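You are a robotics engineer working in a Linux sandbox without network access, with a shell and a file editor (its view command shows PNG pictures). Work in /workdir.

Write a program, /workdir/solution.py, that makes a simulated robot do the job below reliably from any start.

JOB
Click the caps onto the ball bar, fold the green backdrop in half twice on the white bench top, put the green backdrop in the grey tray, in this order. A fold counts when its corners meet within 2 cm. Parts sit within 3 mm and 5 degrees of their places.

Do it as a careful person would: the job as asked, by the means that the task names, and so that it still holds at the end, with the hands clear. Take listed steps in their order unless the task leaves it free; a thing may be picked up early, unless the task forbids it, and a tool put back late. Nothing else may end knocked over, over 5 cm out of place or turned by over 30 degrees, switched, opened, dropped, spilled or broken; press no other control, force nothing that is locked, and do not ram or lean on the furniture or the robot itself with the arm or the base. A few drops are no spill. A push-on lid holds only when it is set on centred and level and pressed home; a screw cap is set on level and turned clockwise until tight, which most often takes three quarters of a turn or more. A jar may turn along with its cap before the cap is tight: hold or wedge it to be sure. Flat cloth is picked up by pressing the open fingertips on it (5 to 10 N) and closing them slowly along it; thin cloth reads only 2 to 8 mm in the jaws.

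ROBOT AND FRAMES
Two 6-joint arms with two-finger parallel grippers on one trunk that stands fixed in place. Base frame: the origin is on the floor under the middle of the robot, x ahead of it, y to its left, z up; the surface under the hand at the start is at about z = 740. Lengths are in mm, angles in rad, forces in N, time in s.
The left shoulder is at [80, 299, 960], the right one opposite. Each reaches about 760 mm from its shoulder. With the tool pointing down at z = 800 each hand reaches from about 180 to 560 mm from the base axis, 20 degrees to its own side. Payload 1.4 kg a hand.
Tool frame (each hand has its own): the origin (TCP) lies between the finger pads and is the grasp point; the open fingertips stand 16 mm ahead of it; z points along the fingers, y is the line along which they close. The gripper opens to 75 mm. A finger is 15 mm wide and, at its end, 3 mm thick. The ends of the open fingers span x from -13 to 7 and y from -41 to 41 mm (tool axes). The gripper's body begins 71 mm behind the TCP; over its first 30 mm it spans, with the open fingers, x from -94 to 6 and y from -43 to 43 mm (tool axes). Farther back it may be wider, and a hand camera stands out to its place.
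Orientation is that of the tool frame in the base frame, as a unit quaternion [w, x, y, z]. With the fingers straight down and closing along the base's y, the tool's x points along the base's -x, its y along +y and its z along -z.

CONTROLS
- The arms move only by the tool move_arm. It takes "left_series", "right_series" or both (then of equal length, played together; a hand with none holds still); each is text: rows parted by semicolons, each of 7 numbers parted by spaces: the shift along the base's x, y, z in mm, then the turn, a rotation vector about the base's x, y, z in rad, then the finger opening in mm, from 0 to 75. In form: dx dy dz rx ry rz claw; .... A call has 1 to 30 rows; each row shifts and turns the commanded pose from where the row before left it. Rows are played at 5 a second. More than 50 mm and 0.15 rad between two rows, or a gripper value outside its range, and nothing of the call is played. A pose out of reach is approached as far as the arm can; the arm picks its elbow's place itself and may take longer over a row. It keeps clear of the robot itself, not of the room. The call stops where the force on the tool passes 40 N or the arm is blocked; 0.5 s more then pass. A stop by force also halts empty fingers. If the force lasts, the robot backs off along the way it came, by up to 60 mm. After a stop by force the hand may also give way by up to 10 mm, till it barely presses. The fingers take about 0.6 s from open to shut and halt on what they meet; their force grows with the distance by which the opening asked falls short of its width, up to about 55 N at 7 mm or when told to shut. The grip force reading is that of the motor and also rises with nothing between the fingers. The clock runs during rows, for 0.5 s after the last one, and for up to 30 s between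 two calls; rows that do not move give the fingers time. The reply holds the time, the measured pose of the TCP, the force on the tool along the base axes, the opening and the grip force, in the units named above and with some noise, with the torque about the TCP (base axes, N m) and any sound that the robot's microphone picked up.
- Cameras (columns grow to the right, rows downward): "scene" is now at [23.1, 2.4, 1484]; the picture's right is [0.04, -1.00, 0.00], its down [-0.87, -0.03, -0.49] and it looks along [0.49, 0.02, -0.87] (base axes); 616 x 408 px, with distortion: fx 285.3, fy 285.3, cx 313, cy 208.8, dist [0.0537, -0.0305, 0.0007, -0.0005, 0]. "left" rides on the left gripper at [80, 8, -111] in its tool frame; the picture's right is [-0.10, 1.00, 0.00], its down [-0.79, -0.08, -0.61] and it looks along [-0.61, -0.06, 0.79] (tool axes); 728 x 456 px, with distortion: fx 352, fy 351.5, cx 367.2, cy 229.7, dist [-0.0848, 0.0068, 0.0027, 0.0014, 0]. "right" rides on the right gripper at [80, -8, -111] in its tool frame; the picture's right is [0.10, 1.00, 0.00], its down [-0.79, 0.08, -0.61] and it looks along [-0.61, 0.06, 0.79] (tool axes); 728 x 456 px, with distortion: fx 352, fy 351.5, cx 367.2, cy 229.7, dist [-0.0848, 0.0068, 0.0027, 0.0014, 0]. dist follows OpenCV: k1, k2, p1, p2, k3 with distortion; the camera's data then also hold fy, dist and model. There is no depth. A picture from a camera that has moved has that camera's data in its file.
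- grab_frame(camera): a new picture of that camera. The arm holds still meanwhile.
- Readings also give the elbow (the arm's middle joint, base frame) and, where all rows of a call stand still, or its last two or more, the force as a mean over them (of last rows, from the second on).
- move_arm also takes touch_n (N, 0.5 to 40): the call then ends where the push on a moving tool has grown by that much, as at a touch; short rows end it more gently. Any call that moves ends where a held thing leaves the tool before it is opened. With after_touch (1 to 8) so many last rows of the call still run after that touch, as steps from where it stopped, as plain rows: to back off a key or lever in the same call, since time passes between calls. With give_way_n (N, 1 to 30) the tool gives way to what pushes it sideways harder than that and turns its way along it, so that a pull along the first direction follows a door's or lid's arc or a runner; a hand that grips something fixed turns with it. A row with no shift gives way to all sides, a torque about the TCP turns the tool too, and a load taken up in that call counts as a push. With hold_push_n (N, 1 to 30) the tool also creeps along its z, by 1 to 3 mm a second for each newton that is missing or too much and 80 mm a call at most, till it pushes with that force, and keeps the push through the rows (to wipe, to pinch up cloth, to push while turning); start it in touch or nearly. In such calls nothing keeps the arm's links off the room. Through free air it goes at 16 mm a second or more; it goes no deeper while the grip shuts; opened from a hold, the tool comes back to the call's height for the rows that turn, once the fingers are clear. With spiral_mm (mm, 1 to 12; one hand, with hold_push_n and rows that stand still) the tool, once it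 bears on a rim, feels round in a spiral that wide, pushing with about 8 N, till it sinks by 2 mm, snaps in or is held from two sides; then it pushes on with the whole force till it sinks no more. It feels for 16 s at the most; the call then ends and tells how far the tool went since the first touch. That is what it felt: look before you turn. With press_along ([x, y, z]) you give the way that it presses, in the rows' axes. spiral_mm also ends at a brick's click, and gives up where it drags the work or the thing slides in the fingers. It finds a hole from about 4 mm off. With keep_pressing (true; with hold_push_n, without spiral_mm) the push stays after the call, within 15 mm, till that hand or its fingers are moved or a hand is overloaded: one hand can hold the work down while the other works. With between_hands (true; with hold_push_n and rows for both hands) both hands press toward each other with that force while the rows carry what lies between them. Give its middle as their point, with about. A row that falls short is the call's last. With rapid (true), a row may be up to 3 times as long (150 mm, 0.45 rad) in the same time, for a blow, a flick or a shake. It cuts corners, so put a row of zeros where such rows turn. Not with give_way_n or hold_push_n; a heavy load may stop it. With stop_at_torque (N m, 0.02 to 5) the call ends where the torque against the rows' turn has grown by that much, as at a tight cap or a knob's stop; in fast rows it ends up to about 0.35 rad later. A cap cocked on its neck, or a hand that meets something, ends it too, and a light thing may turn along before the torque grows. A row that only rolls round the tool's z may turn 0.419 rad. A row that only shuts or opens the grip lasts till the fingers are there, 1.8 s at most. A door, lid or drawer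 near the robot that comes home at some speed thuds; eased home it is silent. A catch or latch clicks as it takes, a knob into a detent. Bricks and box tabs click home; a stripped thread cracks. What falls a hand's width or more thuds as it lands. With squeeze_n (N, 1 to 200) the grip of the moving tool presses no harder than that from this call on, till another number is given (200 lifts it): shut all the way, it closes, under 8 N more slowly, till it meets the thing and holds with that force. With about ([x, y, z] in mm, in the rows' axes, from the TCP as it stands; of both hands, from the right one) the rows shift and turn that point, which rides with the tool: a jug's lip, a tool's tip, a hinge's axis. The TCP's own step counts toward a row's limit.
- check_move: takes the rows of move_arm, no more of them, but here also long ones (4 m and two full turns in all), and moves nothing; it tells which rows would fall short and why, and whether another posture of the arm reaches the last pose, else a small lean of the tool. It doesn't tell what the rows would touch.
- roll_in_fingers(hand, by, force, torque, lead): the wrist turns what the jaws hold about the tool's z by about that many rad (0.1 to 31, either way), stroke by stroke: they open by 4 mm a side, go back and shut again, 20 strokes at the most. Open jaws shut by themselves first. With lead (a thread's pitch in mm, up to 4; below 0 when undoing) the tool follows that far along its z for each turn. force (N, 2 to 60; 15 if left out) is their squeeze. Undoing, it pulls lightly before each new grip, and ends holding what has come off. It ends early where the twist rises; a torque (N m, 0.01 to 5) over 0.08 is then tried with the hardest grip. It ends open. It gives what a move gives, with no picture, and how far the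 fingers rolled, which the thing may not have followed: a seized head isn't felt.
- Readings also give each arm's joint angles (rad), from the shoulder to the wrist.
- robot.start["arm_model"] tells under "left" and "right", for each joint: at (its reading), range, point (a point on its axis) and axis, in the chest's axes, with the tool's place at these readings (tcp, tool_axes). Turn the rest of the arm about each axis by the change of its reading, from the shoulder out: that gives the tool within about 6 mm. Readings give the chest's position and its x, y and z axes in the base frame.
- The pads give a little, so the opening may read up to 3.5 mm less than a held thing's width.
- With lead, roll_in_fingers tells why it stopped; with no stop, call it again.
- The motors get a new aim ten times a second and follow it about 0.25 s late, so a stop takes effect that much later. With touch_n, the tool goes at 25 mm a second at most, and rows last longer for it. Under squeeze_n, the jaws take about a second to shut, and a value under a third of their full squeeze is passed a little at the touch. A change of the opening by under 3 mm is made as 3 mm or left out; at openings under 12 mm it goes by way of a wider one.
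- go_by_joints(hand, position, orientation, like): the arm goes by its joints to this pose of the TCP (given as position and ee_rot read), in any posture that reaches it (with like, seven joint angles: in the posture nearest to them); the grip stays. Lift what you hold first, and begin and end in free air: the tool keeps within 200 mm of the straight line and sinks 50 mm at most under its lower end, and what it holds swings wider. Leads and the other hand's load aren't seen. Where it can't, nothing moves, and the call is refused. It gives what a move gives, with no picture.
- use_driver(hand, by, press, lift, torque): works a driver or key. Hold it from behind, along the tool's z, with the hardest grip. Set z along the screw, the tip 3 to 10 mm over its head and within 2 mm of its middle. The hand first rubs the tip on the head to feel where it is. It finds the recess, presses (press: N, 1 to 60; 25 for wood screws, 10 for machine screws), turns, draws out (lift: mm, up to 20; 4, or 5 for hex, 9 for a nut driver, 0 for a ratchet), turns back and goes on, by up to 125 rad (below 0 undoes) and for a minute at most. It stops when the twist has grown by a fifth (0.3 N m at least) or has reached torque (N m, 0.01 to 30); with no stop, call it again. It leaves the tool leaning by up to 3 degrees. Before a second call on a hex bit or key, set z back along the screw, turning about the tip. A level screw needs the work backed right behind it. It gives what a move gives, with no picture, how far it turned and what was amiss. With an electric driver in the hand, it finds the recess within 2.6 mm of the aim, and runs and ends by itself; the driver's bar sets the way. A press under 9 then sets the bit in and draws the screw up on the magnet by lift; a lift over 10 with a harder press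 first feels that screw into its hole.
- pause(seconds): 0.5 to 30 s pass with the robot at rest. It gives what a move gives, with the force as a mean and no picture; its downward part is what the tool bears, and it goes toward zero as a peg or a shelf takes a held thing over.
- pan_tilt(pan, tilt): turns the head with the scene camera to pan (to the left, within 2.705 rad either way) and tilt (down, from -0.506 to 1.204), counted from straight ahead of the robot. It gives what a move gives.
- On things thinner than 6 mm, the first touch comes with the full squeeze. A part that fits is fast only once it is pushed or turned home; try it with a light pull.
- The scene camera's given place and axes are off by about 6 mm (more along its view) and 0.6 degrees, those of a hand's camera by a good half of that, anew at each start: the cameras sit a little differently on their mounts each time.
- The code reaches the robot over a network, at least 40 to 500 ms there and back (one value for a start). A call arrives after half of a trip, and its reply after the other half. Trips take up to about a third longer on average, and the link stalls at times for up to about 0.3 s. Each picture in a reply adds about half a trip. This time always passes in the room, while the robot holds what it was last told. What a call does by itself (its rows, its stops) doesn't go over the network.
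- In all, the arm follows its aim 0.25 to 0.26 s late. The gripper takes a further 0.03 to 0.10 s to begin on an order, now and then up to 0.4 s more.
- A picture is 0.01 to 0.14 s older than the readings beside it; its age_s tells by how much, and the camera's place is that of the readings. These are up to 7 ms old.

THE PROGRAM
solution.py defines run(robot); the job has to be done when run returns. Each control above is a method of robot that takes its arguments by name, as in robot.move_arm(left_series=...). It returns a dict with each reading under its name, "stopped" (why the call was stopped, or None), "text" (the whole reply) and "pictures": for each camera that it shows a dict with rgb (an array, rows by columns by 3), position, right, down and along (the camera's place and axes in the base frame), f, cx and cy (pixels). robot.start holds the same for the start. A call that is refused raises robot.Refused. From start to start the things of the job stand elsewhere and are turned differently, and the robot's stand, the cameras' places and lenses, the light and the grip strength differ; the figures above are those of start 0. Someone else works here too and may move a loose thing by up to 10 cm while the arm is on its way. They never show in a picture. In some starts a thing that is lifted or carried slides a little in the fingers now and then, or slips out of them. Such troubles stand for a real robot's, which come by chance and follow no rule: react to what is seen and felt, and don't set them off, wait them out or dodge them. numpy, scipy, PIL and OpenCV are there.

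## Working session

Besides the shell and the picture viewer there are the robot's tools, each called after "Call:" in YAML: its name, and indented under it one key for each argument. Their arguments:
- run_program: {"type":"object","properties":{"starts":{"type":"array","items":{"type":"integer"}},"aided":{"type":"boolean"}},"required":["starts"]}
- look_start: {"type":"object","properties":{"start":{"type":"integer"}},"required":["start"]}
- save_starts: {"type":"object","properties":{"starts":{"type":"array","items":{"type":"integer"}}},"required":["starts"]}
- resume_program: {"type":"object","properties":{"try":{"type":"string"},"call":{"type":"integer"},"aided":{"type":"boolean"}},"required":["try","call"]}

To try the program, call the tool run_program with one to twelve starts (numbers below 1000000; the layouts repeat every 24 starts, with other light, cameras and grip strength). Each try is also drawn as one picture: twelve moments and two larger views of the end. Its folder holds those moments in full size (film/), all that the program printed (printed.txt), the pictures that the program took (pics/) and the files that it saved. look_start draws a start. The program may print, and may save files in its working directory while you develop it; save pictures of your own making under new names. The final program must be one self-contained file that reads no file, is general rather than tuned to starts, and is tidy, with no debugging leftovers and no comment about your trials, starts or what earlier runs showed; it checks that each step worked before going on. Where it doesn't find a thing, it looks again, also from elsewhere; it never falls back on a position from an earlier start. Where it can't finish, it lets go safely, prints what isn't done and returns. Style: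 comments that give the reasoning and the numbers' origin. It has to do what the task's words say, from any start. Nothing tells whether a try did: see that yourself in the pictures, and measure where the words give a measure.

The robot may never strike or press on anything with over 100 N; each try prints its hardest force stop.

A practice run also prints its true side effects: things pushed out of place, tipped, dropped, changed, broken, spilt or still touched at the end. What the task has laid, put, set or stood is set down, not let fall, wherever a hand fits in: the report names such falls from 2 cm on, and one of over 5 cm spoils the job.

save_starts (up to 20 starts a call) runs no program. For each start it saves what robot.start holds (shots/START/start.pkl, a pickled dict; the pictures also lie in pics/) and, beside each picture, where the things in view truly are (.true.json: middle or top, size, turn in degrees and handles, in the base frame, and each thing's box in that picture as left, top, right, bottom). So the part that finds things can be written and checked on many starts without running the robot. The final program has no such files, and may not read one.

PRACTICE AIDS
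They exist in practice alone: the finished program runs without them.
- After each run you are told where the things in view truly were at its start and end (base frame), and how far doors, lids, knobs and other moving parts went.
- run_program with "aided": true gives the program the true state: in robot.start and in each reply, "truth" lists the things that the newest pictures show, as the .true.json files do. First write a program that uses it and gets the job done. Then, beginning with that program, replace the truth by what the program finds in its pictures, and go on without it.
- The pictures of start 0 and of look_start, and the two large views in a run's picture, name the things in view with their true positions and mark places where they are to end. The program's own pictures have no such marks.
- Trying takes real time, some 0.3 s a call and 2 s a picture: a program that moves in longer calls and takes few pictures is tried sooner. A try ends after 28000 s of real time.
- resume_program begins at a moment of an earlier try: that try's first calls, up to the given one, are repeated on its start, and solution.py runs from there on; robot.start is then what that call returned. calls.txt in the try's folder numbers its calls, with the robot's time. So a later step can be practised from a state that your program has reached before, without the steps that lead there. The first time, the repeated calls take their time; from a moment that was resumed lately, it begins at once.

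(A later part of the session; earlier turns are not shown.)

```bash
cd /workdir; sed -n 1,426p src/c_motion.py
```

```text
# --------------------------------------------------------------------------------------
# Motion
# --------------------------------------------------------------------------------------

STIFFNESS = np.array([80, 80, 80, 10, 10, 10]) * 1000.0  # N mm/rad, from pressing on the bench
ROW_SHIFT, ROW_TURN = 48.0, 0.145  # just inside move_arm's limits for a row
OPEN = 75.0
TURN_WEIGHT = 70.0  # mm of miss that a turn of 1 rad counts as
HEAD_TURNS = [(0.15, 1.03), (0.5, 0.95), (-0.2, 0.95)]  # (pan, tilt); the first shows all of the job
# Raised high and pointing ahead, an arm hides nothing on the bench from the scene camera.
HOME = {hand: (np.array([400.0, 290 * s, 1150]), tool_axes(lean=50 * DEG)) for hand, s in SIDE.items()}


class Stopped(Exception):
    """A move was cut short by force, or fell short of its pose."""


def as_text(rows):
    return "; ".join(" ".join(f"{v:.5f}" for v in row) for row in rows)


def unstretched(q):
    """These motor angles, with the elbow bent by 0.2 rad at least: from a straight arm, the
    robot may bend it the wrong way and get stuck. That costs under 3 mm of reach."""
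    lack = np.maximum(0.2 + STRAIGHT_ELBOW - q[..., 2:3], 0)
    return q + lack * [0, -0.5, 1, -0.5, 0, 0]


class Arm:
    """One arm's readings, and what it was last told."""

    def __init__(self, hand, calibration, reply):
        self.hand, self.calibration = hand, calibration
        self.read(reply)
        self.goal = self.q  # the motor angles wanted
        self.lead = np.zeros(6)  # the command's lead over them
        self.told = forward(hand, self.q)  # move_arm's rows count from this pose
        self.adrift = False  # True while `told` is only a guess
        self.opening = OPEN

    def read(self, reply):
        self.q = np.delete(np.array(reply[self.hand + "_joint angles"], float), 2)
        self.width = float(reply[self.hand + "_grip_width"])
        self.force = np.array(reply[self.hand + "_wrist_force"], float)  #DEV

    @property
    def band(self):
        """How far short of its command each joint stops, as measured in slow sweeps.

        Every command leads the wanted angle by that much. At the shoulder and the elbow,
        the friction grows with the lever of the hand's weight.
        """
        points, _, (tip, _) = arm_chain(self.hand, self.goal)
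        shoulder, elbow = np.linalg.norm(((points[4] + tip) / 2 - points[1:3])[:, :2], axis=1)
        return np.array([0.4, 0.25 + 0.0032 * shoulder, 0.35 + 0.0022 * elbow, 1.2, 1.05, 0.72]) * DEG

    @property
    def pull(self):
        """For each joint, from -1 to 1, which way its motor pulls."""
        return np.clip((self.goal + self.lead - self.q) / (0.5 * self.band), -1, 1)

    @property
    def pose(self):
        """Where the tool truly is."""
        return self.calibration.tool_pose(self.hand, self.q, self.pull)

    @property
    def target(self):
        """Where the tool is meant to be."""
        return self.calibration.tool_pose(self.hand, self.goal, np.clip(self.lead / self.band, -1, 1))

    def angles(self, pose):
        return unstretched(self.calibration.motor_angles(self.hand, pose)[0])

    def give(self, force):
        """How far the commands must lead the joints for the tool to push with this force."""
        points, axes, (tip, _) = arm_chain(self.hand, self.goal)
        return np.cross(axes, tip - points) @ force / STIFFNESS

    def rows_to(self, command, opening):
        """The rows that take the commanded pose to these joint angles."""
        pose = forward(self.hand, command)
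        shift, spin = pose[0] - self.told[0], turn_between(self.told[1], pose[1])
        self.told, self.opening = pose, opening
        return np.r_[shift, spin, opening]

    def step_to(self, q, opening, extra=0.0):
        """The row for one step of a path; `extra` is added to the command, to push."""
        band = self.band
        self.lead = np.clip(self.lead + 8 * (q - self.goal), -band, band)
        self.goal = q
        return self.rows_to(q + self.lead + extra, opening)


class Rig:
    """Moves the arms in true coordinates and takes calibrated pictures."""

    def __init__(self, robot):
        self.robot = robot
        self.calibration = Calibration()
        self.room = Room(self.calibration)
        self.arms = {hand: Arm(hand, self.calibration, robot.start) for hand in SIDE}
        self.reply = robot.start
        self.clicks = 0
        self.head = None

    def note(self, reply):
        self.reply = reply
        self.clicks += "snap" in reply["text"] or "click" in reply["text"]
        for arm in self.arms.values():
            arm.read(reply)
        return reply

    def play(self, rows, **options):
        """Plays {hand: rows} together, splitting rows that are too long for move_arm."""
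        count = max(len(series) for series in rows.values())
        table = np.array([list(series) + [np.r_[np.zeros(6), series[-1][6]]] * (count - len(series))
                          for series in rows.values()])
        size = np.maximum(np.linalg.norm(table[..., :3], axis=2) / ROW_SHIFT,
                          np.linalg.norm(table[..., 3:6], axis=2) / ROW_TURN)
        parts = np.maximum(np.ceil(size.max(0)), 1).astype(int)
        table[..., :6] /= parts[:, None]
        table = np.repeat(table, parts, axis=1)
        for first in range(0, table.shape[1], 30):
            series = {hand + "_series": as_text(part[first:first + 30]) for hand, part in zip(rows, table)}
            self.note(self.robot.move_arm(**series, **options))
            if self.reply["stopped"] or "out of reach" in self.reply["text"]:
                # The robot has changed the commanded pose to about where the arm got to.
                for arm in (self.arms[hand] for hand in rows):
                    arm.lead = arm.lead * ("now the measured one" not in self.reply["text"])
                    arm.goal, arm.told, arm.adrift = arm.q, forward(arm.hand, arm.q + arm.lead), True
                raise Stopped(self.reply["stopped"] or "a pose was out of reach")

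    def anchor(self, hand):
        """Makes the commanded pose known again; go_by_joints is the one absolute command."""
        arm = self.arms[hand]
        if arm.adrift:
            q = unstretched(arm.q)
            position, axes = forward(hand, q)
            try:
                reply = self.robot.go_by_joints(
                    hand=hand, position=position.tolist(), like=np.insert(q, 2, 0).tolist(),
                    orientation=np.roll(Rotation.from_matrix(axes).as_quat(), 1).tolist())
            except self.robot.Refused:
                return
            arm.goal, arm.lead, arm.told, arm.adrift = q, np.zeros(6), (position, axes), bool(reply["stopped"])
            self.note(reply)

    def follow(self, paths, opening=None, **options):
        """Follows {hand: motor angles for each row}."""
        self.play({hand: [self.arms[hand].step_to(q, self.arms[hand].opening if opening is None else opening)
                          for q in path] for hand, path in paths.items()}, **options)

    def lines(self, ways, step=20.0, opening=None, **options):
        """Takes the hands, in step, along straight lines through {hand: poses}, `step` mm to a row."""
        paths = {hand: [] for hand in ways}
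        for legs in zip(*(zip([self.arms[hand].target, *poses], poses) for hand, poses in ways.items())):
            size = max(max(np.linalg.norm(b[0] - a[0]), 300 * np.linalg.norm(turn_between(a[1], b[1])))
                       for a, b in legs)
            count = int(size / step) + 1
            for hand, (a, b) in zip(ways, legs):
                paths[hand] += [self.arms[hand].angles(blend(a, b, (k + 1) / count)) for k in range(count)]
        self.follow({hand: path + path[-1:] for hand, path in paths.items()}, opening, **options)

    def line(self, hand, *poses, **options):
        self.lines({hand: poses}, **options)

    def joint_path(self, start, end):
        count = int(np.max(np.abs(end - start) / [0.07, 0.08, 0.08, 0.1, 0.12, 0.12])) + 1
        return list(np.linspace(start, end, count + 1)[1:])

    def swing(self, goals, opening=None):
        """Moves in joint space to {hand: motor angles}."""
        for hand in goals:
            self.anchor(hand)
        self.follow({hand: self.joint_path(self.arms[hand].goal, q) + [q] for hand, q in goals.items()}, opening)

    def path_clearance(self, hand, path, opening, held=None, **spared):
        """For each step of a path, the clearance from the room and the other arm.

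        `held` is a cap's centre in tool axes.
        """
        poses = [self.calibration.tool_pose(hand, q, 0.0) for q in path]
        poses = np.array([p for p, _ in poses]), np.array([r for _, r in poses])
        other = self.arms["left" if hand == "right" else "right"]
        gap = np.minimum(self.room.clearance(hand, poses, opening, **spared),
                         gap_between(body_balls(hand, poses, opening),
                                     body_balls(other.hand, other.pose, other.width)) - 30)
        if held is not None:
            centres = poses[0] + poses[1] @ held
            gap = np.minimum(gap, np.minimum(self.room.distance(centres, **spared), centres[:, 2] - BENCH_Z) - 32)
        return gap

    def allows(self, hand, path):
        """Whether the robot's own planner would follow the path all the way."""
        here, rows = self.arms[hand].told, []
        for k in np.unique(np.linspace(0, len(path) - 1, 30).astype(int)):
            pose = forward(hand, path[k])
            rows.append(np.r_[pose[0] - here[0], turn_between(here[1], pose[1]), self.arms[hand].opening])
            here = pose
        try:
            text = self.robot.check_move(**{hand + "_series": as_text(rows)})["text"]
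            if "fall short" in text: P("  CHECK", [l[:110] for l in text.splitlines() if "short" in l]) if not getattr(self, "told", 0) else 0; self.told = "fall short" in text  #DEV
            return "fall short" not in text
        except self.robot.Refused:
            return True  # too long to be checked in one go

    def paths_to(self, hand, pose):
        """Ways to a pose in joint space: direct ones first, then higher ones, then roundabout ones.

        Turning the arm inward takes its elbow round the rack's post.
        """
        arm = self.arms[hand]
        start, end, inward = arm.target, arm.angles(pose), np.array([0.2, 0, 0, 0, 0, 0])
        for detour in ("none", "halfway", "all the way", "first", "last", "home"):
            for rise, fall in ((0, 0), (0, 40), (40, 0), (40, 40), (90, 90), (150, 150)):
                a, b = (np.clip(arm.angles(shifted(p, h * UP)), JOINT_LOW + 0.03, JOINT_HIGH - 0.03)
                        for p, h in ((start, rise), (pose, fall)))
                between = {"none": [], "halfway": [(a + b) / 2 + inward], "all the way": [a + inward, b + inward],
                           "first": [a + inward], "last": [b + inward], "home": [arm.angles(HOME[hand])]}[detour]
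                knots = [arm.goal, a, *between, b, end]
                legs = [(c, d) for c, d in zip(knots, knots[1:]) if np.abs(d - c).max() > 0.02]
                yield [q for c, d in legs for q in self.joint_path(c, d)] + [end]

    def travel(self, hand, pose, opening=None, held=None):
        """Takes the first way to a pose that keeps 20 mm clear, or as clear as its ends are; else the clearest."""
        self.anchor(hand)
        arm = self.arms[hand]
        width = max(arm.width, opening or 0)
        ends = self.path_clearance(hand, [arm.goal, arm.angles(pose)], width, held).min() - 2
        tight = []
        for path in self.paths_to(hand, pose):
            gap = self.path_clearance(hand, path, width, held).min()
            if gap < min(20, ends):
                tight.append((gap, path))
            elif self.allows(hand, path):
                return self.follow({hand: path}, opening)
        P("  TIGHT", ends, [round(g) for g, _ in tight], arm.goal, arm.angles(pose))  #DEV
        for gap, path in sorted(tight, key=lambda way: -way[0]):
            if gap > 2 and self.allows(hand, path):
                return self.follow({hand: path}, opening)
        raise Stopped("there is no clear way")

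    def back_off(self, hand):
        """Lifts a hand clear of whatever stopped it, as far as there is room."""
        arm = self.arms[hand]
        for _ in range(2):
            try:
                self.anchor(hand)
                pose = shifted(arm.target, 30 * UP)
                before, after = (self.room.ease(hand, (p[0][None], p[1][None]), arm.width)[0]
                                 for p in (arm.target, pose))
                if before < 20 and after > min(before, 2):
                    self.line(hand, pose)
            except Stopped:
                continue

    def go_home(self, *hands):
        for hand in hands:
            if np.linalg.norm(self.arms[hand].target[0] - HOME[hand][0]) > 40:
                self.travel(hand, HOME[hand])

    def settle(self, hand, pose=None, within=1.2, tries=14):
        """Trims the joints' commands until the tool is at the pose. Gives the miss in mm.

        A joint that is set moving stops again some 0.2 degrees and a tenth of its step off by
        chance, so each try moves only the set of joints that promises to leave the smallest miss.
        A nearly straight elbow errs more: there, a mm of the commanded pose is a degree or more.
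        """
        arm = self.arms[hand]
        pose = arm.target if pose is None else pose
        urge = np.zeros(6)  # extra lead for joints that did not budge
        for attempt in range(tries + 1):
            now = arm.pose
            miss = np.r_[pose[0] - now[0], TURN_WEIGHT * turn_between(now[1], pose[1])]
            if np.linalg.norm(miss) < within + 0.2 * attempt or attempt == tries:
                return np.linalg.norm(miss)
            points, axes, (tip, _) = arm_chain(hand, arm.q)
            effect = np.c_[np.cross(axes, tip - points), TURN_WEIGHT * axes].T
            lever, scatter = np.linalg.norm(effect, axis=0), np.full(6, 0.15 * DEG)
            scatter[2] *= (0.7 / np.clip(arm.q[2] - STRAIGHT_ELBOW, 0.1, 0.7)) ** 3
            choices = []
            for chosen in grid(*[(0, 1)] * 6)[1:]:
                step, left = np.linalg.lstsq(np.r_[effect * chosen, np.diag(0.1 * lever)], np.r_[miss, np.zeros(6)],
                                             rcond=None)[:2]
                choices.append((left[0] + chosen @ (scatter * lever) ** 2, chosen, step))
            _, chosen, step = min(choices, key=lambda choice: choice[0])
            before, held, way = arm.q, arm.goal + arm.lead - arm.q, np.sign(step)
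            lead = way * np.maximum(held * way, 0.8 * arm.band) + urge * (held * way > 0) * way
            # The joints left alone get some slack, or they might jump on later.
            slack = np.clip(held, -0.6 * arm.band, 0.6 * arm.band)
            arm.goal, arm.lead = arm.q + step, np.clip(np.where(chosen, lead, slack), -2 * arm.band, 2 * arm.band)
            self.play({hand: [arm.rows_to(arm.goal + arm.lead, arm.opening), np.r_[np.zeros(6), arm.opening]]})
            if getattr(self, "verbose", 0): P("    S", miss, chosen.astype(int), "step", step / DEG, "got", (arm.q - before) / DEG, "lead", arm.lead / DEG, "pull", arm.pull, "q2 %.2f" % arm.q[2])  #DEV
            urge = 0.1 * arm.band * (chosen * (np.abs(arm.q - before) < 0.04 * DEG))
            self.misses = getattr(self, "misses", []) + [np.linalg.norm(miss)]  #DEV

    def grip(self, openings, rows=3, **options):
        for hand, opening in openings.items():
            self.arms[hand].opening = opening
        self.play({hand: [np.r_[np.zeros(6), opening]] * rows for hand, opening in openings.items()}, **options)

    def turn_head(self, pan, tilt):
        if self.head != (pan, tilt):
            self.head = pan, tilt
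            self.note(self.robot.pan_tilt(pan=pan, tilt=tilt))

    def as_view(self, camera, picture):
        view = View(camera, picture)
        if camera in SIDE:
            arm = self.arms[camera]
            offset, facing = nominal_mount(camera)
            axes = view.read_pose[1] @ facing.T  # the camera's data have more digits than the readings
            view.q, view.pull = inverse(camera, view.read_pose[0] - axes @ offset, axes)[0], arm.pull
            view.hidden = view.cover(gripper_parts(arm.width), self.calibration.mount[camera], 4)
        view.pose = self.calibration.camera_pose(view)
        return view

    def look(self, camera):
        reply = self.robot.grab_frame(camera=camera)
        self.clicks += "snap" in reply["text"] or "click" in reply["text"]
        #DEV{
        view = self.as_view(camera, reply["pictures"][camera])
        view.truth = reply.get("truth")
        self.views = getattr(self, "views", []) + [(view, set(self.room.capped))]
        return view
        #DEV}
        return self.as_view(camera, reply["pictures"][camera])


def let_go(rig):
    """Sets down whatever the hands hold, where they are, and lifts them clear."""
    for hand in SIDE:
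        rig.anchor(hand)
    full = {hand: arm for hand, arm in rig.arms.items() if arm.opening == 0 and arm.width > 0.8}
    if full:
        try:
            rig.lines({hand: [shifted(arm.target, min(BENCH_Z + 30 - arm.target[0][2], 0) * UP)]
                       for hand, arm in full.items()}, 10, touch_n=15)
        except Stopped:
            pass  # it has touched down
        try:
            rig.grip({hand: min(arm.width + 25, OPEN) for hand, arm in full.items()})
        except Stopped:
            pass
    for hand in SIDE:
        rig.back_off(hand)


# --------------------------------------------------------------------------------------
# Looking round
# --------------------------------------------------------------------------------------

def viewpoints(rig, hand, target, ranges):
    """Comfortable poses from which a hand's camera sees a point past its fingers, and the camera's places."""
    turns = grid(np.arange(-120, 121, 20), np.arange(-30, 61, 15), (-30, 0, 30)) * DEG
    axes = np.array([tool_axes(*row) for row in turns])[:, None]
    sights = np.array([reach * unit([-0.36, across, 1]) for reach in ranges for across in (-0.35, 0, 0.35)])
    eyes = (target - (axes @ sights[..., None])[..., 0]).reshape(-1, 3)
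    axes = np.repeat(axes, len(sights), 1).reshape(-1, 3, 3)
    positions = eyes - axes @ rig.calibration.mount[hand][0]
    good = (rig.room.ease(hand, (positions, axes), OPEN) > 14) & (positions[:, 2] > BENCH_Z + 100)
    return (positions[good], axes[good]), eyes[good]


def track_bar(rig, view, unsure=()):
    """Learns from the bar in a view. If it is not where it was, finds it anew. True if it was seen."""
    calibration, capped = rig.calibration, rig.room.capped
    if calibration.see_bar(view, capped, unsure):
        return True
    found = find_bar(view)
    if found is None:
        return False
    state, cov = calibration.x.copy(), calibration.cov.copy()
    calibration.set_landmark("bar", found, [12, 12, 3 * DEG])
    if calibration.see_bar(view, capped, unsure):
        return True
    calibration.x, calibration.cov = state, cov
    return False


def calibrate(rig, hand, target, learn, count, ranges, turns=np.inf):
    """Pictures a landmark from postures as unlike each other as can be; `learn` takes each view.
    True if at least half as many views as asked for were of use."""
    (positions, axes), _ = viewpoints(rig, hand, target, ranges)
    angles = rig.arms[hand].angles((positions, axes))
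    bent = angles - JOINT_MIDDLE
    novelty = np.where(np.abs(bent).max(1) < turns, 9 - np.linalg.norm(bent, axis=1), 0)
    used = 0
    for _ in range(2 * count):
        if used == count or not novelty.any():
            break
        k = novelty.argmax()
        novelty = np.minimum(novelty, np.linalg.norm(angles - angles[k], axis=1))
        try:
            rig.travel(hand, (positions[k], axes[k]), OPEN)
        except Stopped:
            rig.anchor(hand)
            continue
        used += bool(learn(rig.look(hand)))
    return used >= count / 2


def get_bearings(rig):
    """Fits the hand cameras' mounts, finds the bar and calibrates the left arm on it."""
    calibration = rig.calibration
    for hand in SIDE:
        calibration.mount[hand] = fit_mount(View(hand, rig.robot.start["pictures"][hand]))[0]
    rig.swing({hand: rig.arms[hand].angles(HOME[hand]) for hand in SIDE})  # straight up, into free air
    for pan, tilt in HEAD_TURNS:
        rig.turn_head(pan, tilt)
        view = rig.look("scene")
        found = find_bar(view)
        if found is not None:
            calibration.set_landmark("bar", found, [15, 15, 3 * DEG])
            if calibration.see_bar(view):
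                break
    else:
        raise Failure("the ball bar was not found")
    rig.room.frame = calibration.bar.copy()
    target = raised(calibration.bar, BAR_TOP)
    if not calibrate(rig, "left", target, lambda view: track_bar(rig, view), 7, (290, 360), 1.3):
        raise Failure("the left arm could not be calibrated")
    rig.room.frame = calibration.bar.copy()
```

```bash
cd /workdir; cat src/d_caps.py; cat src/f_main.py
```

```text
# --------------------------------------------------------------------------------------
# The caps. They lie on their sides and must go onto the balls open end down, so the hand
# takes each one leaning some 45 degrees along it, and sets it on leaning the other way.
# A cap that lies wrong for that is first laid down somewhere better.
# --------------------------------------------------------------------------------------

CAP_HAND = "left"
CAP_OPENING = 58.0  # 10 mm free on either side of a cap
CAP_WIDTHS = (32.0, 39.5)  # what the jaws read with a cap in them
OVER_BALL = 58.0  # the cap's rim is then 14 mm above the ball
# A grip is a cap's centre and axis in tool axes. It is made from the angle between the
# cap's axis and the fingers, how far behind the cap's middle the pads take it, and how
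# far toward the fingertips.
GRIP_ROWS = grid(np.arange(-180, 180, 5) * DEG, (-16, 0, 8, 16), (1, 5, 10))
GRIP_AXES = np.c_[np.sin(GRIP_ROWS[:, 0]), 0 * GRIP_ROWS[:, 0], np.cos(GRIP_ROWS[:, 0])]
GRIP_CENTRES = np.c_[0 * GRIP_ROWS[:, :2], GRIP_ROWS[:, 2]] + GRIP_ROWS[:, 1:2] * GRIP_AXES
GRIP_COST = 0.08 * np.abs(GRIP_ROWS[:, 1] - 4) + 0.2 * GRIP_ROWS[:, 2]  # deep and central grips hold best
UPRIGHT_SPINS = np.arange(0, 360, 7.5) * DEG
LYING_SPINS = np.r_[-20:21:5, 160:201:5] * DEG  # 0 and 180 degrees have the jaws level


def grips(rows):
    return GRIP_CENTRES[rows], GRIP_AXES[rows]


def holding_poses(grip, place):
    """Tool poses that put a cap, in this grip or these grips, at a place; one for each spin about its axis."""
    (held_centre, held_axis), (centre, axis) = grip, place
    upright = abs(axis[2]) > 0.7
    spins = (UPRIGHT_SPINS if upright else LYING_SPINS)[:, None]
    level_jaws = unit(np.cross(level(0) if upright else UP, axis))
    jaws = np.cos(spins) * level_jaws + np.sin(spins) * np.cross(axis, level_jaws)
    outer = np.stack([np.cross(jaws, axis), jaws, 0 * jaws + axis], -1)
    across = unit(np.cross([0, 1.0, 0], held_axis))
    inner = np.stack([across, np.cross(held_axis, across), held_axis], -2)
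    axes = outer @ inner[..., None, :, :]
    return centre - (axes @ held_centre[..., None, :, None])[..., 0], axes


def holding_pose(grip, place, spin):
    positions, axes = holding_poses(grip, place)
    return positions[spin], axes[spin]


def way_out(axes):
    """The most upward direction in which the open jaws slide off a cap."""
    jaws = axes[..., 1]
    return unit(UP - jaws * jaws[..., 2:])


def rate_holding(room, grip, place, **spared):
    """Rates holding_poses by their ease there and 60 mm above; 12 mm is as good as any more."""
    position, axes = holding_poses(grip, place)
    rating = np.minimum(room.ease(CAP_HAND, (position, axes), CAP_OPENING, **spared), 12)
    some = rating > 0
    above = position[some] + 60 * way_out(axes[some]), axes[some]
    rating[some] = np.minimum(rating[some], room.ease(CAP_HAND, above, CAP_OPENING, **spared))
    # Of equals, level jaws close without rolling the cap, and a wrist near its middle is stiffest.
    twist = np.abs(inverse(CAP_HAND, position, axes)[0][..., 4:] - JOINT_MIDDLE[4:]).max(-1)
    return rating - 2 * np.abs(axes[..., 2, 1]) - 0.3 * twist


def rate_balls(room, grip, cap=None):
    """{free ball: ratings for setting a cap on it in this grip}

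    The hand passes over the near balls on its way to the far ones, so those are served first.
    """
    free = [k for k in (3, 2, 1, 0) if k not in room.capped]
    return {k: np.minimum(rate_holding(room, grip, (room.seat(k), -UP), cap=cap, ball=k), most)
            for k, most in zip(free, (12, 7, 6.8, 6.6))}


def rate_grips_for_balls(room, cap=None):
    """For each grip, how well it suits the best free ball. The pads must hold the cap's upper half.

    `cap` is the one to be carried, and so no longer in the way by then.
    """
    rating = np.full(len(GRIP_ROWS), -9.0)
    rows = (np.abs(GRIP_ROWS[:, 0]) < 66 * DEG) & (GRIP_ROWS[:, 1] >= 0)
    rating[rows] = np.max([r.max(1) for r in rate_balls(room, grips(rows), cap).values()], 0)
    return rating


def perched_on(room, cap):
    """The free ball that a cap rests on, if any."""
    return next((k for k in range(4) if np.linalg.norm((cap[0] - room.seat(k))[:2]) < 12), None)


def find_perched(view, room, ball):
    """A cap that rests on a ball, as high as the rim lets it or lower; None if there is none."""
    cap, contrast = match_cap(view, [(room.seat(ball) + h * UP, -UP) for h in range(0, 40, 4)], 3)
    return cap if contrast > 0.55 else None


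def survey_caps(rig):
    """Lists the loose caps from the scene camera, turning the head if some are missing."""
    room = rig.room
    rig.go_home(*SIDE)
    for pan, tilt in HEAD_TURNS:
        rig.turn_head(pan, tilt)
        view = rig.look("scene")
        track_bar(rig, view)
        room.caps = [cap for cap in (find_perched(view, room, k) for k in range(4) if k not in room.capped) if cap]
        known = room.caps + [(room.seat(k), UP) for k in room.capped]
        view.hidden = view.cover([cap_body(*cap) for cap in known], grow=2)
        left = view.red & ~view.hidden
        while left.any():
            _, labels, stats, middles = cv2.connectedComponentsWithStats(left.astype(np.uint8))
            k = 1 + stats[1:, cv2.CC_STAT_AREA].argmax()
            if stats[k, cv2.CC_STAT_AREA] < 20:  # the farthest caps cover about 100 px
                break
            near = view.on_plane(middles[k], LYING_Z)
            cap = find_cap(view, near, 36) if room.inside_bench(near) > -5 else None
            found = labels == k if cap is None else view.cover([cap_body(*cap)], grow=2)
            if cap is not None:
                room.caps.append(cap)
                view.hidden |= found
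            left &= ~(found if (left & found).any() else labels == k)
        if len(room.caps) + len(room.capped) >= 4:
            return


def cap_view(rig):
    """A picture from the hand that also refreshes the calibration, with seated caps masked out."""
    room = rig.room
    view = rig.look(CAP_HAND)
    unsure = [k for k in (perched_on(room, cap) for cap in room.caps) if k is not None]
    rig.calibration.see_bar(view, room.capped, unsure)
    view.pose = rig.calibration.camera_pose(view)  # what counts is the cap's place as the arm reckons it
    return view


def find_again(view, room, cap, reach):
    """The same cap in a new view, with its open end kept; None if it has gone."""
    ball = perched_on(room, cap)
    seen = find_cap(view, cap[0], reach) if ball is None else find_perched(view, room, ball)
    if seen is None:
        return None
    if ball is not None:
        return fit_cap(view, seen, np.eye(6)[:5], [3, 3, 5, 0.15, 0.15])[0]
    return seen[0], seen[1] * (1 if seen[1] @ cap[1] >= 0 else -1)


def inspect_cap(rig, cap):
    """Looks at a cap's end from close by. Gives the cap with its axis toward the open end, or None."""
    room, arm = rig.room, rig.arms[CAP_HAND]
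    (positions, axes), eyes = viewpoints(rig, CAP_HAND, cap[0], (220, 300))
    if not len(eyes):
        return None
    sights = eyes - cap[0]
    free = np.min([room.distance(cap[0] + t * unit(sights), cap=cap, ball=perched_on(room, cap))
                   for t in (30, 50, 75)], 0)
    merit = np.minimum(np.abs(unit(sights) @ cap[1]), 0.72) - np.linalg.norm(sights, axis=1) / 2000 - (free < 18) \
        - 0.05 * np.linalg.norm(arm.angles((positions, axes)) - JOINT_MIDDLE, axis=1)
    vote, seen = 0.0, None
    for _ in range(3):
        k = merit.argmax()
        merit -= np.linalg.norm(eyes - eyes[k], axis=1) < 80  # a second look is from elsewhere
        rig.travel(CAP_HAND, (positions[k], axes[k]), CAP_OPENING)
        view = cap_view(rig)
        again = find_again(view, room, seen or cap, 30)
        if again is None:
            continue
        seen = again
        outward, squareness, brightness = end_brightness(view, seen)
        # Seen at 0.45 or more squarely, closed ends measure over 0.9 and open ones under 0.8.
        vote += (outward @ seen[1]) * np.clip(0.85 - brightness, -0.12, 0.2) * np.clip(squareness - 0.25, 0, 0.3) / 0.3
        P("  inspect", seen, view.cap_fit if hasattr(view, "cap_fit") else 0, squareness, brightness, vote)  #DEV
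        if abs(vote) > 0.08:
            break
    return seen and (seen[0], seen[1] * (1 if vote >= 0 else -1))


def holds_cap(rig):
    arm = rig.arms[CAP_HAND]
    return arm.opening == 0 and CAP_WIDTHS[0] < arm.width < CAP_WIDTHS[1]


def choose_grip(room, cap):
    """The grip and spin in which to take a cap, if possible straight to a ball, and their rating."""
    picks = rate_holding(room, (GRIP_CENTRES, GRIP_AXES), cap, cap=cap, ball=perched_on(room, cap))
    direct = np.minimum(picks.max(1), rate_grips_for_balls(room, cap))
    # For laying the cap down again, fingers square to it leave the most choice.
    rating = direct if direct.max() > 4.5 else picks.max(1) - 2 * np.abs(GRIP_AXES[:, 2])
    row = (rating - GRIP_COST).argmax()
    P("  take", GRIP_ROWS[row] / [DEG, 1, 1], "direct", direct.max(), "pick", picks[row].max(), picks.max())  #DEV
    return grips(row), picks[row].argmax(), picks[row].max()


def take_cap(rig, cap):
    """Picks a cap up. Gives the grip, or None."""
    room, arm = rig.room, rig.arms[CAP_HAND]
    grip, spin, rating = choose_grip(room, cap)
    if rating < 4.5 and (roll_cap(rig, cap) or rating < 1):
        return None
    pose = holding_pose(grip, cap, spin)
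    out = way_out(pose[1])
    rig.travel(CAP_HAND, shifted(pose, 60 * out), CAP_OPENING)
    rig.line(CAP_HAND, shifted(pose, 45 * out), step=8)
    seen = find_again(cap_view(rig), room, cap, 15)
    P("  above", seen and seen[0] - cap[0], seen and seen[1] @ cap[1])  #DEV
    if seen is None or np.linalg.norm(seen[0] - cap[0]) > 14 or seen[1] @ cap[1] < np.cos(12 * DEG):
        return None
    pose = holding_pose(grip, seen, spin)
    for height in (30, 6):
        rig.line(CAP_HAND, shifted(pose, height * out), step=6)
        rig.settle(CAP_HAND, shifted(pose, height * out), within=2.5)
    rig.line(CAP_HAND, pose, step=3)
    capst(rig, "  at")  #DEV
    rig.grip({CAP_HAND: 0}, rows=1)
    if not holds_cap(rig):
        rig.grip({CAP_HAND: CAP_OPENING}, rows=1)
    else:
        room.caps = [other for other in room.caps if other is not cap]
    rig.line(CAP_HAND, shifted(arm.target, 12 * out), shifted(pose, 60 * out), step=10)
    return grip if holds_cap(rig) else None


def plan_roll(room, cap):
    """A stroke of the shut fingers that rolls a cap to where it is easier to take: its first pose and its shift."""
    centre, axis = cap
    outward = level(heading(centre - arm_root(CAP_HAND)))
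    across = unit(np.cross(UP, axis)) if abs(axis[2]) < 0.7 else outward

    def gain(way):
        later = centre + 40 * way, axis
        if room.inside_bench(centre + 80 * way) < 25 or room.distance(later[0], cap=cap) < 28:
            return -np.inf
        return rate_holding(room, (GRIP_CENTRES, GRIP_AXES), later, cap=cap).max() - 2 * way @ outward

    way = max((across, -across), key=gain)
    # The fingertips start behind the cap and as far below its crest as the reach allows.
    behind, along, height = grid(np.arange(6, 35, 4), (-12, 0, 12), np.arange(20, 37, 2)).T
    tips = raised(centre, BENCH_Z) - behind[:, None] * way + along[:, None] * axis + height[:, None] * UP
    turns = grid(heading(outward) + np.array([-10, 0, 10]) * DEG, np.arange(30, 71, 4) * DEG,
                 np.arange(-90, 91, 30) * DEG)
    axes = np.array([tool_axes(yaw, lean) @ turn_about(2, roll) for yaw, lean, roll in turns])
    corners = axes @ np.array([[-7, -3, 16], [-7, 3, 16], [7, -3, 16], [7, 3, 16.0]]).T
    lowest = corners[np.arange(len(axes)), :, corners[:, 2].argmin(1)]
    positions, axes = (tips[:, None] - lowest).reshape(-1, 3), np.tile(axes, (len(tips), 1, 1))
    ease = room.ease(CAP_HAND, (positions, axes), 0)
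    for shift in (30 * way, 60 * way):
        some = ease > 0
        ease[some] = np.minimum(ease[some], room.ease(CAP_HAND, (positions[some] + shift, axes[some]), 0, cap=cap))
    cost = np.repeat(0.7 * height + 0.15 * np.abs(along), len(turns))
    merit = np.where(ease > 1, np.minimum(ease, 4) - cost, -np.inf)
    k = merit.argmax()
    P("  roll", way, gain(way), gain(-way), ease[k], behind[k // len(turns)], along[k // len(turns)], height[k // len(turns)], turns[k % len(turns)] / DEG)  #DEV
    return ((positions[k], axes[k]), 60 * way) if np.isfinite(merit[k] + gain(way)) else None


def roll_cap(rig, cap):
    """Rolls a cap that is hard to reach. False if there is no way to."""
    stroke = plan_roll(rig.room, cap)
    if stroke is None:
        return False
    pose, shift = stroke
    rig.travel(CAP_HAND, shifted(pose, 45 * UP), 0)
    rig.line(CAP_HAND, shifted(pose, 20 * UP), step=5)
    rig.settle(CAP_HAND, shifted(pose, 20 * UP), within=2.5, tries=5)
    rig.line(CAP_HAND, pose, step=3)
    capst(rig, "  hook")  #DEV
    rig.look(CAP_HAND)  #DEV
    rig.line(CAP_HAND, shifted(pose, shift), step=3)  # slowly, or the cap would run on
    rig.look(CAP_HAND)  #DEV
    capst(rig, "  rolled")  #DEV
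    rig.line(CAP_HAND, shifted(pose, shift + 50 * UP), step=10)
    return True


def see_grip(rig, view, grip):
    """The grip as a picture shows it. Between the pads, a cap can slide two ways and turn one."""
    position, axes = rig.calibration.tool_pose(CAP_HAND, view.q, view.pull)
    ways = [np.r_[axes[:, k], 0, 0, 0] for k in range(3)] + [np.r_[0, 0, 0, axes[:, 1]]]
    (centre, axis), share = fit_cap(view, (position + axes @ grip[0], axes @ grip[1]), ways, [4, 0.7, 4, 4 * DEG])
    outward, squareness, brightness = end_brightness(view, (centre, axis))
    seen = (centre - position) @ axes, axis @ axes
    P("  grip", seen[0] - grip[0], (np.arctan2(seen[1][0], seen[1][2]) - np.arctan2(grip[1][0], grip[1][2])) / DEG, share, squareness, brightness)  #DEV
    if share < 0.35:
        return grip
    if squareness > 0.7 and brightness < 0.7:  # plainly the open end
        return seen[0], outward @ axes
    return seen


def choose_resting_place(room, grip, near):
    """Where to lay the held cap, and with which spin, so that it can be taken straight to a ball.

    Failing that, it goes where it can be gripped squarely, since that grip can turn it any way.
    """
    plain = (GRIP_ROWS[:, 1] > 0) & (GRIP_ROWS[:, 2] == 1)
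    worth = np.where(np.abs(GRIP_AXES[:, 2]) < 0.01, 4, rate_grips_for_balls(room) * (np.abs(GRIP_AXES[:, 0]) > 0.6))
    rows = plain & (worth > 3)
    spots = from_frame(room.frame, grid(np.arange(-120, 200, 40), (150, 115, 80, -100, -150), [LYING_Z + 3]))
    spots = spots[room.distance(spots) > 48]
    on_cloth = in_frame(room.frame, spots)[:, 1] < 0  # a last resort: the fingers may ruck it
    best = (0, None, None)
    for k in np.argsort(np.linalg.norm(spots - near, axis=1) + 1000 * on_cloth):
        if best[0] > (3.9 if on_cloth[k] else min(8, worth.max() - 1)):
            break
        for angle in np.arange(0, 360, 22.5) * DEG:
            place = spots[k], level(angle)
            rating = rate_holding(room, grip, place)
            if rating.max() > best[0]:
                onward = np.minimum(rate_holding(room, grips(rows), (spots[k] - 3 * UP, place[1])).max(1), worth[rows])
                merit = min(rating.max(), max(onward.max(), 1))
                best = max(best, (merit, place, rating.argmax()), key=lambda choice: choice[0])
    P("  lay", best)  #DEV
    return best[1:]


def lay_cap_down(rig, grip):
    room, arm = rig.room, rig.arms[CAP_HAND]
    place, spin = choose_resting_place(room, grip, arm.pose[0])
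    if place is None:
        raise Failure("there is no room to lay a cap down")
    pose = holding_pose(grip, place, spin)
    out = way_out(pose[1])
    rig.travel(CAP_HAND, shifted(pose, 60 * out), held=grip[0])
    rig.line(CAP_HAND, shifted(pose, 20 * out), shifted(pose, -5 * out), step=6)
    rig.grip({CAP_HAND: CAP_OPENING}, rows=1)
    capst(rig, "  laid")  #DEV
    rig.line(CAP_HAND, shifted(pose, 60 * out), step=8)
    room.caps.append(place)


def press_home(rig, pose):
    """Lowers the held cap over a ball and pushes ever harder until it clicks. True if it is home."""
    arm, clicks = rig.arms[CAP_HAND], rig.clicks
    try:
        rig.line(CAP_HAND, shifted(pose, 22 * UP), step=4)
        capst(rig, "  half")  #DEV
        if arm.pose[0][2] > pose[0][2] + 36:  # the rim stands on the ball
            return False
        rig.line(CAP_HAND, pose, step=4)
        for force in (8, 14, 19, 24, 29, 34):  # caps click at about 15 N
            rig.play({CAP_HAND: [arm.step_to(arm.goal, 0, arm.give(-force * UP))] + [np.zeros(7)] * 2})
            if rig.clicks > clicks or arm.pose[0][2] < pose[0][2] - 14:
                break
        rig.play({CAP_HAND: [arm.step_to(arm.goal, 0, arm.give(-share * force * UP)) for share in (0.6, 0.3, 0)]})
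        capst(rig, "  F%d" % force)  #DEV
    except Stopped:
        pass  # that ends the push too; what counts is the click
    return rig.clicks > clicks


def click_cap(rig, grip, ball, spin):
    """Sets the held cap on a ball. If it will not click, it is lifted off again."""
    room = rig.room
    pose = holding_pose(grip, (room.seat(ball), -UP), spin)
    rig.travel(CAP_HAND, shifted(pose, (OVER_BALL + 10) * UP), held=grip[0])
    for _ in range(3):
        view = rig.look(CAP_HAND)
        track_bar(rig, view)
        view.pose = rig.calibration.camera_pose(view)
        grip = see_grip(rig, view, grip)
        before, pose = pose, holding_pose(grip, (room.seat(ball), -UP), spin)
        P("  over", ball, getattr(view, "bar_fit", 0), pose[0] - before[0])  #DEV
        if np.linalg.norm(pose[0] - before[0]) > 25 or rate_balls(room, grip)[ball][spin] < 0 or not holds_cap(rig):
            return grip  # the bar or the cap has moved: plan again
        rig.line(CAP_HAND, shifted(pose, OVER_BALL * UP), step=6)
        rig.settle(CAP_HAND, shifted(pose, OVER_BALL * UP), within=1.8)
        capst(rig, "  over")  #DEV
        clicked = press_home(rig, pose)
        rig.calibration.loosen("bar", [2, 2, 1 * DEG])
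        if clicked:  # the bar is loose, and would come up with the cap
            room.capped.add(ball)
            rig.grip({CAP_HAND: CAP_OPENING}, rows=1)
        rig.line(CAP_HAND, shifted(pose, (OVER_BALL + 10) * UP), step=8)
        rig.anchor(CAP_HAND)
        if clicked:
            return None
    lay_cap_down(rig, grip)


def click_caps(rig):
    room, grip, tried, stops = rig.room, None, [], 0
    for _ in range(40):
        if stops > 6:
            break
        try:
            if holds_cap(rig):
                grip = see_grip(rig, cap_view(rig), grip)
                ratings = rate_balls(room, grip)
                ball = max(ratings, key=lambda k: ratings[k].max())
                if ratings[ball].max() > 2:
                    grip = click_cap(rig, grip, ball, ratings[ball].argmax())
                else:
                    lay_cap_down(rig, grip)
                continue
            survey_caps(rig)
            P("survey", rig.reply["time"], room.capped, [c[0].round().tolist() for c in room.caps], rig.calibration.bar)  #DEV
            if len(room.capped) == 4:
                return
            if not room.caps:
                raise Failure("a cap is missing")
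            # Near caps first, as they are in the way of the far ones; those that gave trouble last.
            cap = min(room.caps, key=lambda c: np.linalg.norm(c[0] - arm_root(CAP_HAND))
                      + 200 * sum(np.linalg.norm(c[0] - spot) < 20 for spot in tried))
            tried.append(cap[0])
            seen = inspect_cap(rig, cap)
            if seen is not None:
                room.caps = [seen if other is cap else other for other in room.caps]
                grip = take_cap(rig, seen)
        except Stopped:
            P("STOPPED", __import__("sys").exc_info()[1])  #DEV
            stops += 1
            rig.back_off(CAP_HAND)
    raise Failure("not all caps would click on")


# --------------------------------------------------------------------------------------
# The job
# --------------------------------------------------------------------------------------

STEPS = {"caps": "click the caps onto the ball bar", "fold": "fold the backdrop twice",
         "stow": "put the backdrop in the tray"}


def run(robot):
    rig, done = Rig(robot), set()
    try:
        get_bearings(rig)
        click_caps(rig)
        done.add("caps")
        fold_and_stow(rig, done)
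    except (Failure, Stopped, robot.Refused) as trouble:
        P("FAILED", repr(trouble))  #DEV
        print(f"Gave up: {trouble}. Not done:", "; ".join(text for step, text in STEPS.items() if step not in done))
        try:
            let_go(rig)
            rig.go_home(*SIDE)
        except (Stopped, robot.Refused):
            print("A hand could not be taken back to its resting place.")
```

```bash
cd /workdir; sed -n 60,122p src/b_zroom.py; sed -n 98,159p src/a_base.py; cat x94.py | head -60; ls runs | tail -30
```

```text
# The robot's own platform, widened by the 10 mm that its motion planner keeps off it.
PLATFORM_LOW, PLATFORM_HIGH = (-500, -455, 784), (175, 455, 903)


class Room:
    """What the arms have to keep clear of."""

    def __init__(self, calibration):
        self.calibration = calibration
        self.frame = None  # the bar's pose as first found; the furniture is placed by it
        self.caps = []  # the loose ones, as (centre, axis toward the open end)
        self.capped = set()
        self.tray = None  # (x, y, heading)

    def inside_bench(self, points):
        """How far points are inside the bench top's outline."""
        local = in_frame(self.frame, points)[..., :2]
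        return np.minimum(local - BENCH_LOW, BENCH_HIGH - local).min(-1)

    def seat(self, ball):
        return from_frame(self.calibration.bar, [BALL_SPOTS[ball], 0, SEATED_Z])

    def distance(self, points, cap=None, ball=None):
        """From each point to the nearest thing on or behind the bench, but for one cap or ball."""
        local, slab = in_frame(self.frame, points), np.array([BAR_LENGTH / 2, BAR_WIDTH / 2, BAR_TOP])
        found = [BENCH_HIGH[0] - local[..., 0],  # the wall behind the bench
                 box_distance(in_frame(self.calibration.bar, points), -slab, slab)]
        found += [cylinder_distance(points, self.seat(k), UP, CAP_RADIUS, CAP_LENGTH) if k in self.capped else
                  cylinder_distance(points, self.seat(k) - 5 * UP, UP, COLLAR_RADIUS, CAP_LENGTH)
                  for k in range(4) if k != ball]
        found += [cylinder_distance(points, *other, CAP_RADIUS, CAP_LENGTH) for other in self.caps if other is not cap]
        if self.tray is not None:
            local = in_frame(self.tray, points)
            found.append(np.maximum(box_distance(local, (*-TRAY_HALF, 0), (*TRAY_HALF, TRAY_RIM)),
                                    -box_distance(local, (*(4 - TRAY_HALF), 0), (*(TRAY_HALF - 4), 2000))))
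        return np.min(found, 0)

    def clearance(self, hand, pose, opening, **spared):
        """How far the arm is from touching anything. The fingertips may go down to the bench.

        The farther a part is behind the fingertips, the less surely it is placed, so it is
        counted up to 6 mm larger.
        """
        centres, radii = body_balls(hand, pose, opening)
        radii = radii + 6 * np.clip(np.r_[(-hand_balls(hand, opening)[:, 2] - 10) / 60, np.ones(ARM_BALLS)], 0, 1)
        tips = np.r_[hand_balls(hand, opening)[:, 2] > 0, np.zeros(ARM_BALLS, bool)]
        height = centres[..., 2] - BENCH_Z
        gap = np.minimum(self.distance(centres, **spared), np.where(tips & (height > 1.5), height + 10, height)) - radii
        gripper = centres[..., :-ARM_BALLS, :]
        own = np.minimum(box_distance(gripper, PLATFORM_LOW, PLATFORM_HIGH),
                         cylinder_distance(gripper, arm_root(hand), UP, 66, 220)) - radii[:-ARM_BALLS]
        # The elbow may have to pass the rack closely. Its outline includes a margin, so a mm counts as four.
        rack = box_distance(in_frame(self.frame, centres),
                            (-2000, RACK_CORNER[1], 0), (RACK_CORNER[0], 2000, 2000)) - radii
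        return np.minimum(np.minimum(gap, 4 * rack).min(-1), own.min(-1))

    def ease(self, hand, pose, opening, **spared):
        """For many poses, the least of: clearance, reach left over, and joint travel left (100 to a rad)."""
        q, spare = self.calibration.motor_angles(hand, pose)
        rating = np.minimum(spare, 100 * np.minimum(q - JOINT_LOW, JOINT_HIGH - q).min(-1))
        some = rating > 0
        rating[some] = np.minimum(rating[some], self.clearance(hand, (pose[0][some], pose[1][some]), opening, **spared))
        return rating
# --------------------------------------------------------------------------------------
# Kinematics. The link lengths and joint ranges are those of robot.start["arm_model"];
# its third, fixed joint is left out. The ranges of the elbow and the fifth joint are cut
# short, where the arm folds onto itself or the wrist's axes line up.
# --------------------------------------------------------------------------------------

UPPER_ARM = 264.0
FOREARM = np.array([245.0, 0.0, 60.0])
STRAIGHT_ELBOW = np.arctan2(FOREARM[2], FOREARM[0])  # the elbow's reading with the arm at full stretch
WRIST_LINK = 74.0
HAND_LINK = np.array([44.0, 0.0, 166.3])  # wrist centre to TCP, in tool axes
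FLANGE_TO_TOOL = np.array([[0, 0, 1.0], [0, 1, 0], [-1, 0, 0]])
JOINT_LOW = np.array([-2.583, -1.536, 0.035, -1.536, 0.22, -2.059])
JOINT_HIGH = np.array([3.019, 2.059, 2.75, 1.536, 2.92, 2.059])
JOINT_MIDDLE = np.array([0.0, 0.4, 1.5, 1.1, 1.57, 0.0])


def arm_root(hand):
    return np.array([60.0, 300.0 * SIDE[hand], 960.0])


def arm_chain(hand, q):
    """A point on each joint's axis, the axes, and the tool's pose."""
    s = SIDE[hand]
    r = turn_about(2, -s * q[0])
    across = r[:, 1]
    shoulder = arm_root(hand) + 20 * r[:, 0]
    r = r @ turn_about(1, q[1])
    elbow = shoulder + UPPER_ARM * r[:, 2]
    r = r @ turn_about(1, q[2] - np.pi / 2)
    pitch = elbow + r @ FOREARM
    r = r @ turn_about(1, q[3])
    wrist = pitch + WRIST_LINK * r[:, 0]
    tool = r @ turn_about(2, s * (q[4] - np.pi / 2)) @ turn_about(0, -s * q[5]) @ FLANGE_TO_TOOL
    points = np.array([arm_root(hand), shoulder, elbow, pitch, wrist, wrist])
    axes = np.array([-s * UP, across, across, across, s * r[:, 2], -s * tool[:, 2]])
    return points, axes, (wrist + tool @ HAND_LINK, tool)


def forward(hand, q):
    return arm_chain(hand, q)[2]


def inverse(hand, position, axes):
    """Elbow-up joint angles for one pose or many, and the reach left over (mm)."""
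    s = SIDE[hand]
    w = position - axes @ HAND_LINK - arm_root(hand)
    azimuth = np.arctan2(w[..., 1], w[..., 0])
    c, n = np.cos(azimuth)[..., None], np.sin(azimuth)[..., None]
    outward = c * axes[..., 0, :] + n * axes[..., 1, :]
    sideways = c * axes[..., 1, :] - n * axes[..., 0, :]
    yaw = np.arcsin(np.clip(sideways[..., 2], -1, 1))
    roll = np.arctan2(sideways[..., 0], sideways[..., 1])
    pitch = np.pi / 2 + np.arctan2(-outward[..., 2], -axes[..., 2, 2])
    u = np.hypot(w[..., 0], w[..., 1]) - 20 - WRIST_LINK * np.cos(pitch)
    v = w[..., 2] + WRIST_LINK * np.sin(pitch)
    a, b = UPPER_ARM, np.linalg.norm(FOREARM)
    bend = np.arccos(np.clip((u * u + v * v - a * a - b * b) / (2 * a * b), -1, 1))
    shoulder = np.arctan2(u, v) - np.arctan2(b * np.sin(bend), a + b * np.cos(bend))
    elbow = bend + STRAIGHT_ELBOW
    q = [-s * azimuth, shoulder, elbow, pitch - shoulder - elbow + np.pi / 2, np.pi / 2 + s * yaw, -s * roll]
    return np.stack(q, -1), a + b - np.hypot(u, v)
def capst(rig,tag):
    a=rig.arms['left'];P(tag,'t',rig.reply['time'],a.pose[0],'e',a.pose[0]-a.target[0],turn_between(a.target[1],a.pose[1])/DEG,'F',a.force,'w',a.width,[(c['centre'],c['yaw'],c['tilt']) for c in T(rig,'sphere cap') if np.linalg.norm((c['centre']-a.pose[0])[:2])<65])
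_settle=Rig.settle
def settle(self,hand,pose=None,within=1.2,tries=14):
    n=len(getattr(self,'misses',[]));m=_settle(self,hand,pose,within,tries)
    if len(getattr(self,'misses',[]))-n>7:P('  SLOWSETTLE',np.array(self.misses[n:]),self.arms[hand].q.round(2).tolist())
    return m
Rig.settle=settle
_travel=Rig.travel
def travel(self,hand,pose,opening=None,held=None):
    try:return _travel(self,hand,pose,opening,held)
    except Stopped as e:
        if 'clear way' in str(e) and not getattr(self,'dumped',0):self.dumped=1;dump(self,'tight.pkl',goal=(hand,pose,opening,held))
        raise
Rig.travel=travel
_survey=survey_caps
def survey_caps(rig):
    _survey(rig);rig.n=getattr(rig,'n',0)+1;dump(rig,f'caps{rig.n}.pkl');P('  true',[np.round(c['centre']).astype(int).tolist() for c in T(rig,'sphere cap')])
def run(robot):
    rig=Rig(robot);get_bearings(rig);click_caps(rig);P('CAPS DONE',rig.reply['time'])
209_start185
210_start144
211_start96
212_start216
212_start217
212_start218
212_start219
212_start220
212_start221
212_start222
212_start223
212_start224
212_start225
212_start226
212_start227
213_start13
213_start15
213_start220
213_start224
213_start28
213_start32
213_start39
213_start4
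213_start52
213_start56
213_start8
213_start80
214_start220
215_start220
216_start220
```

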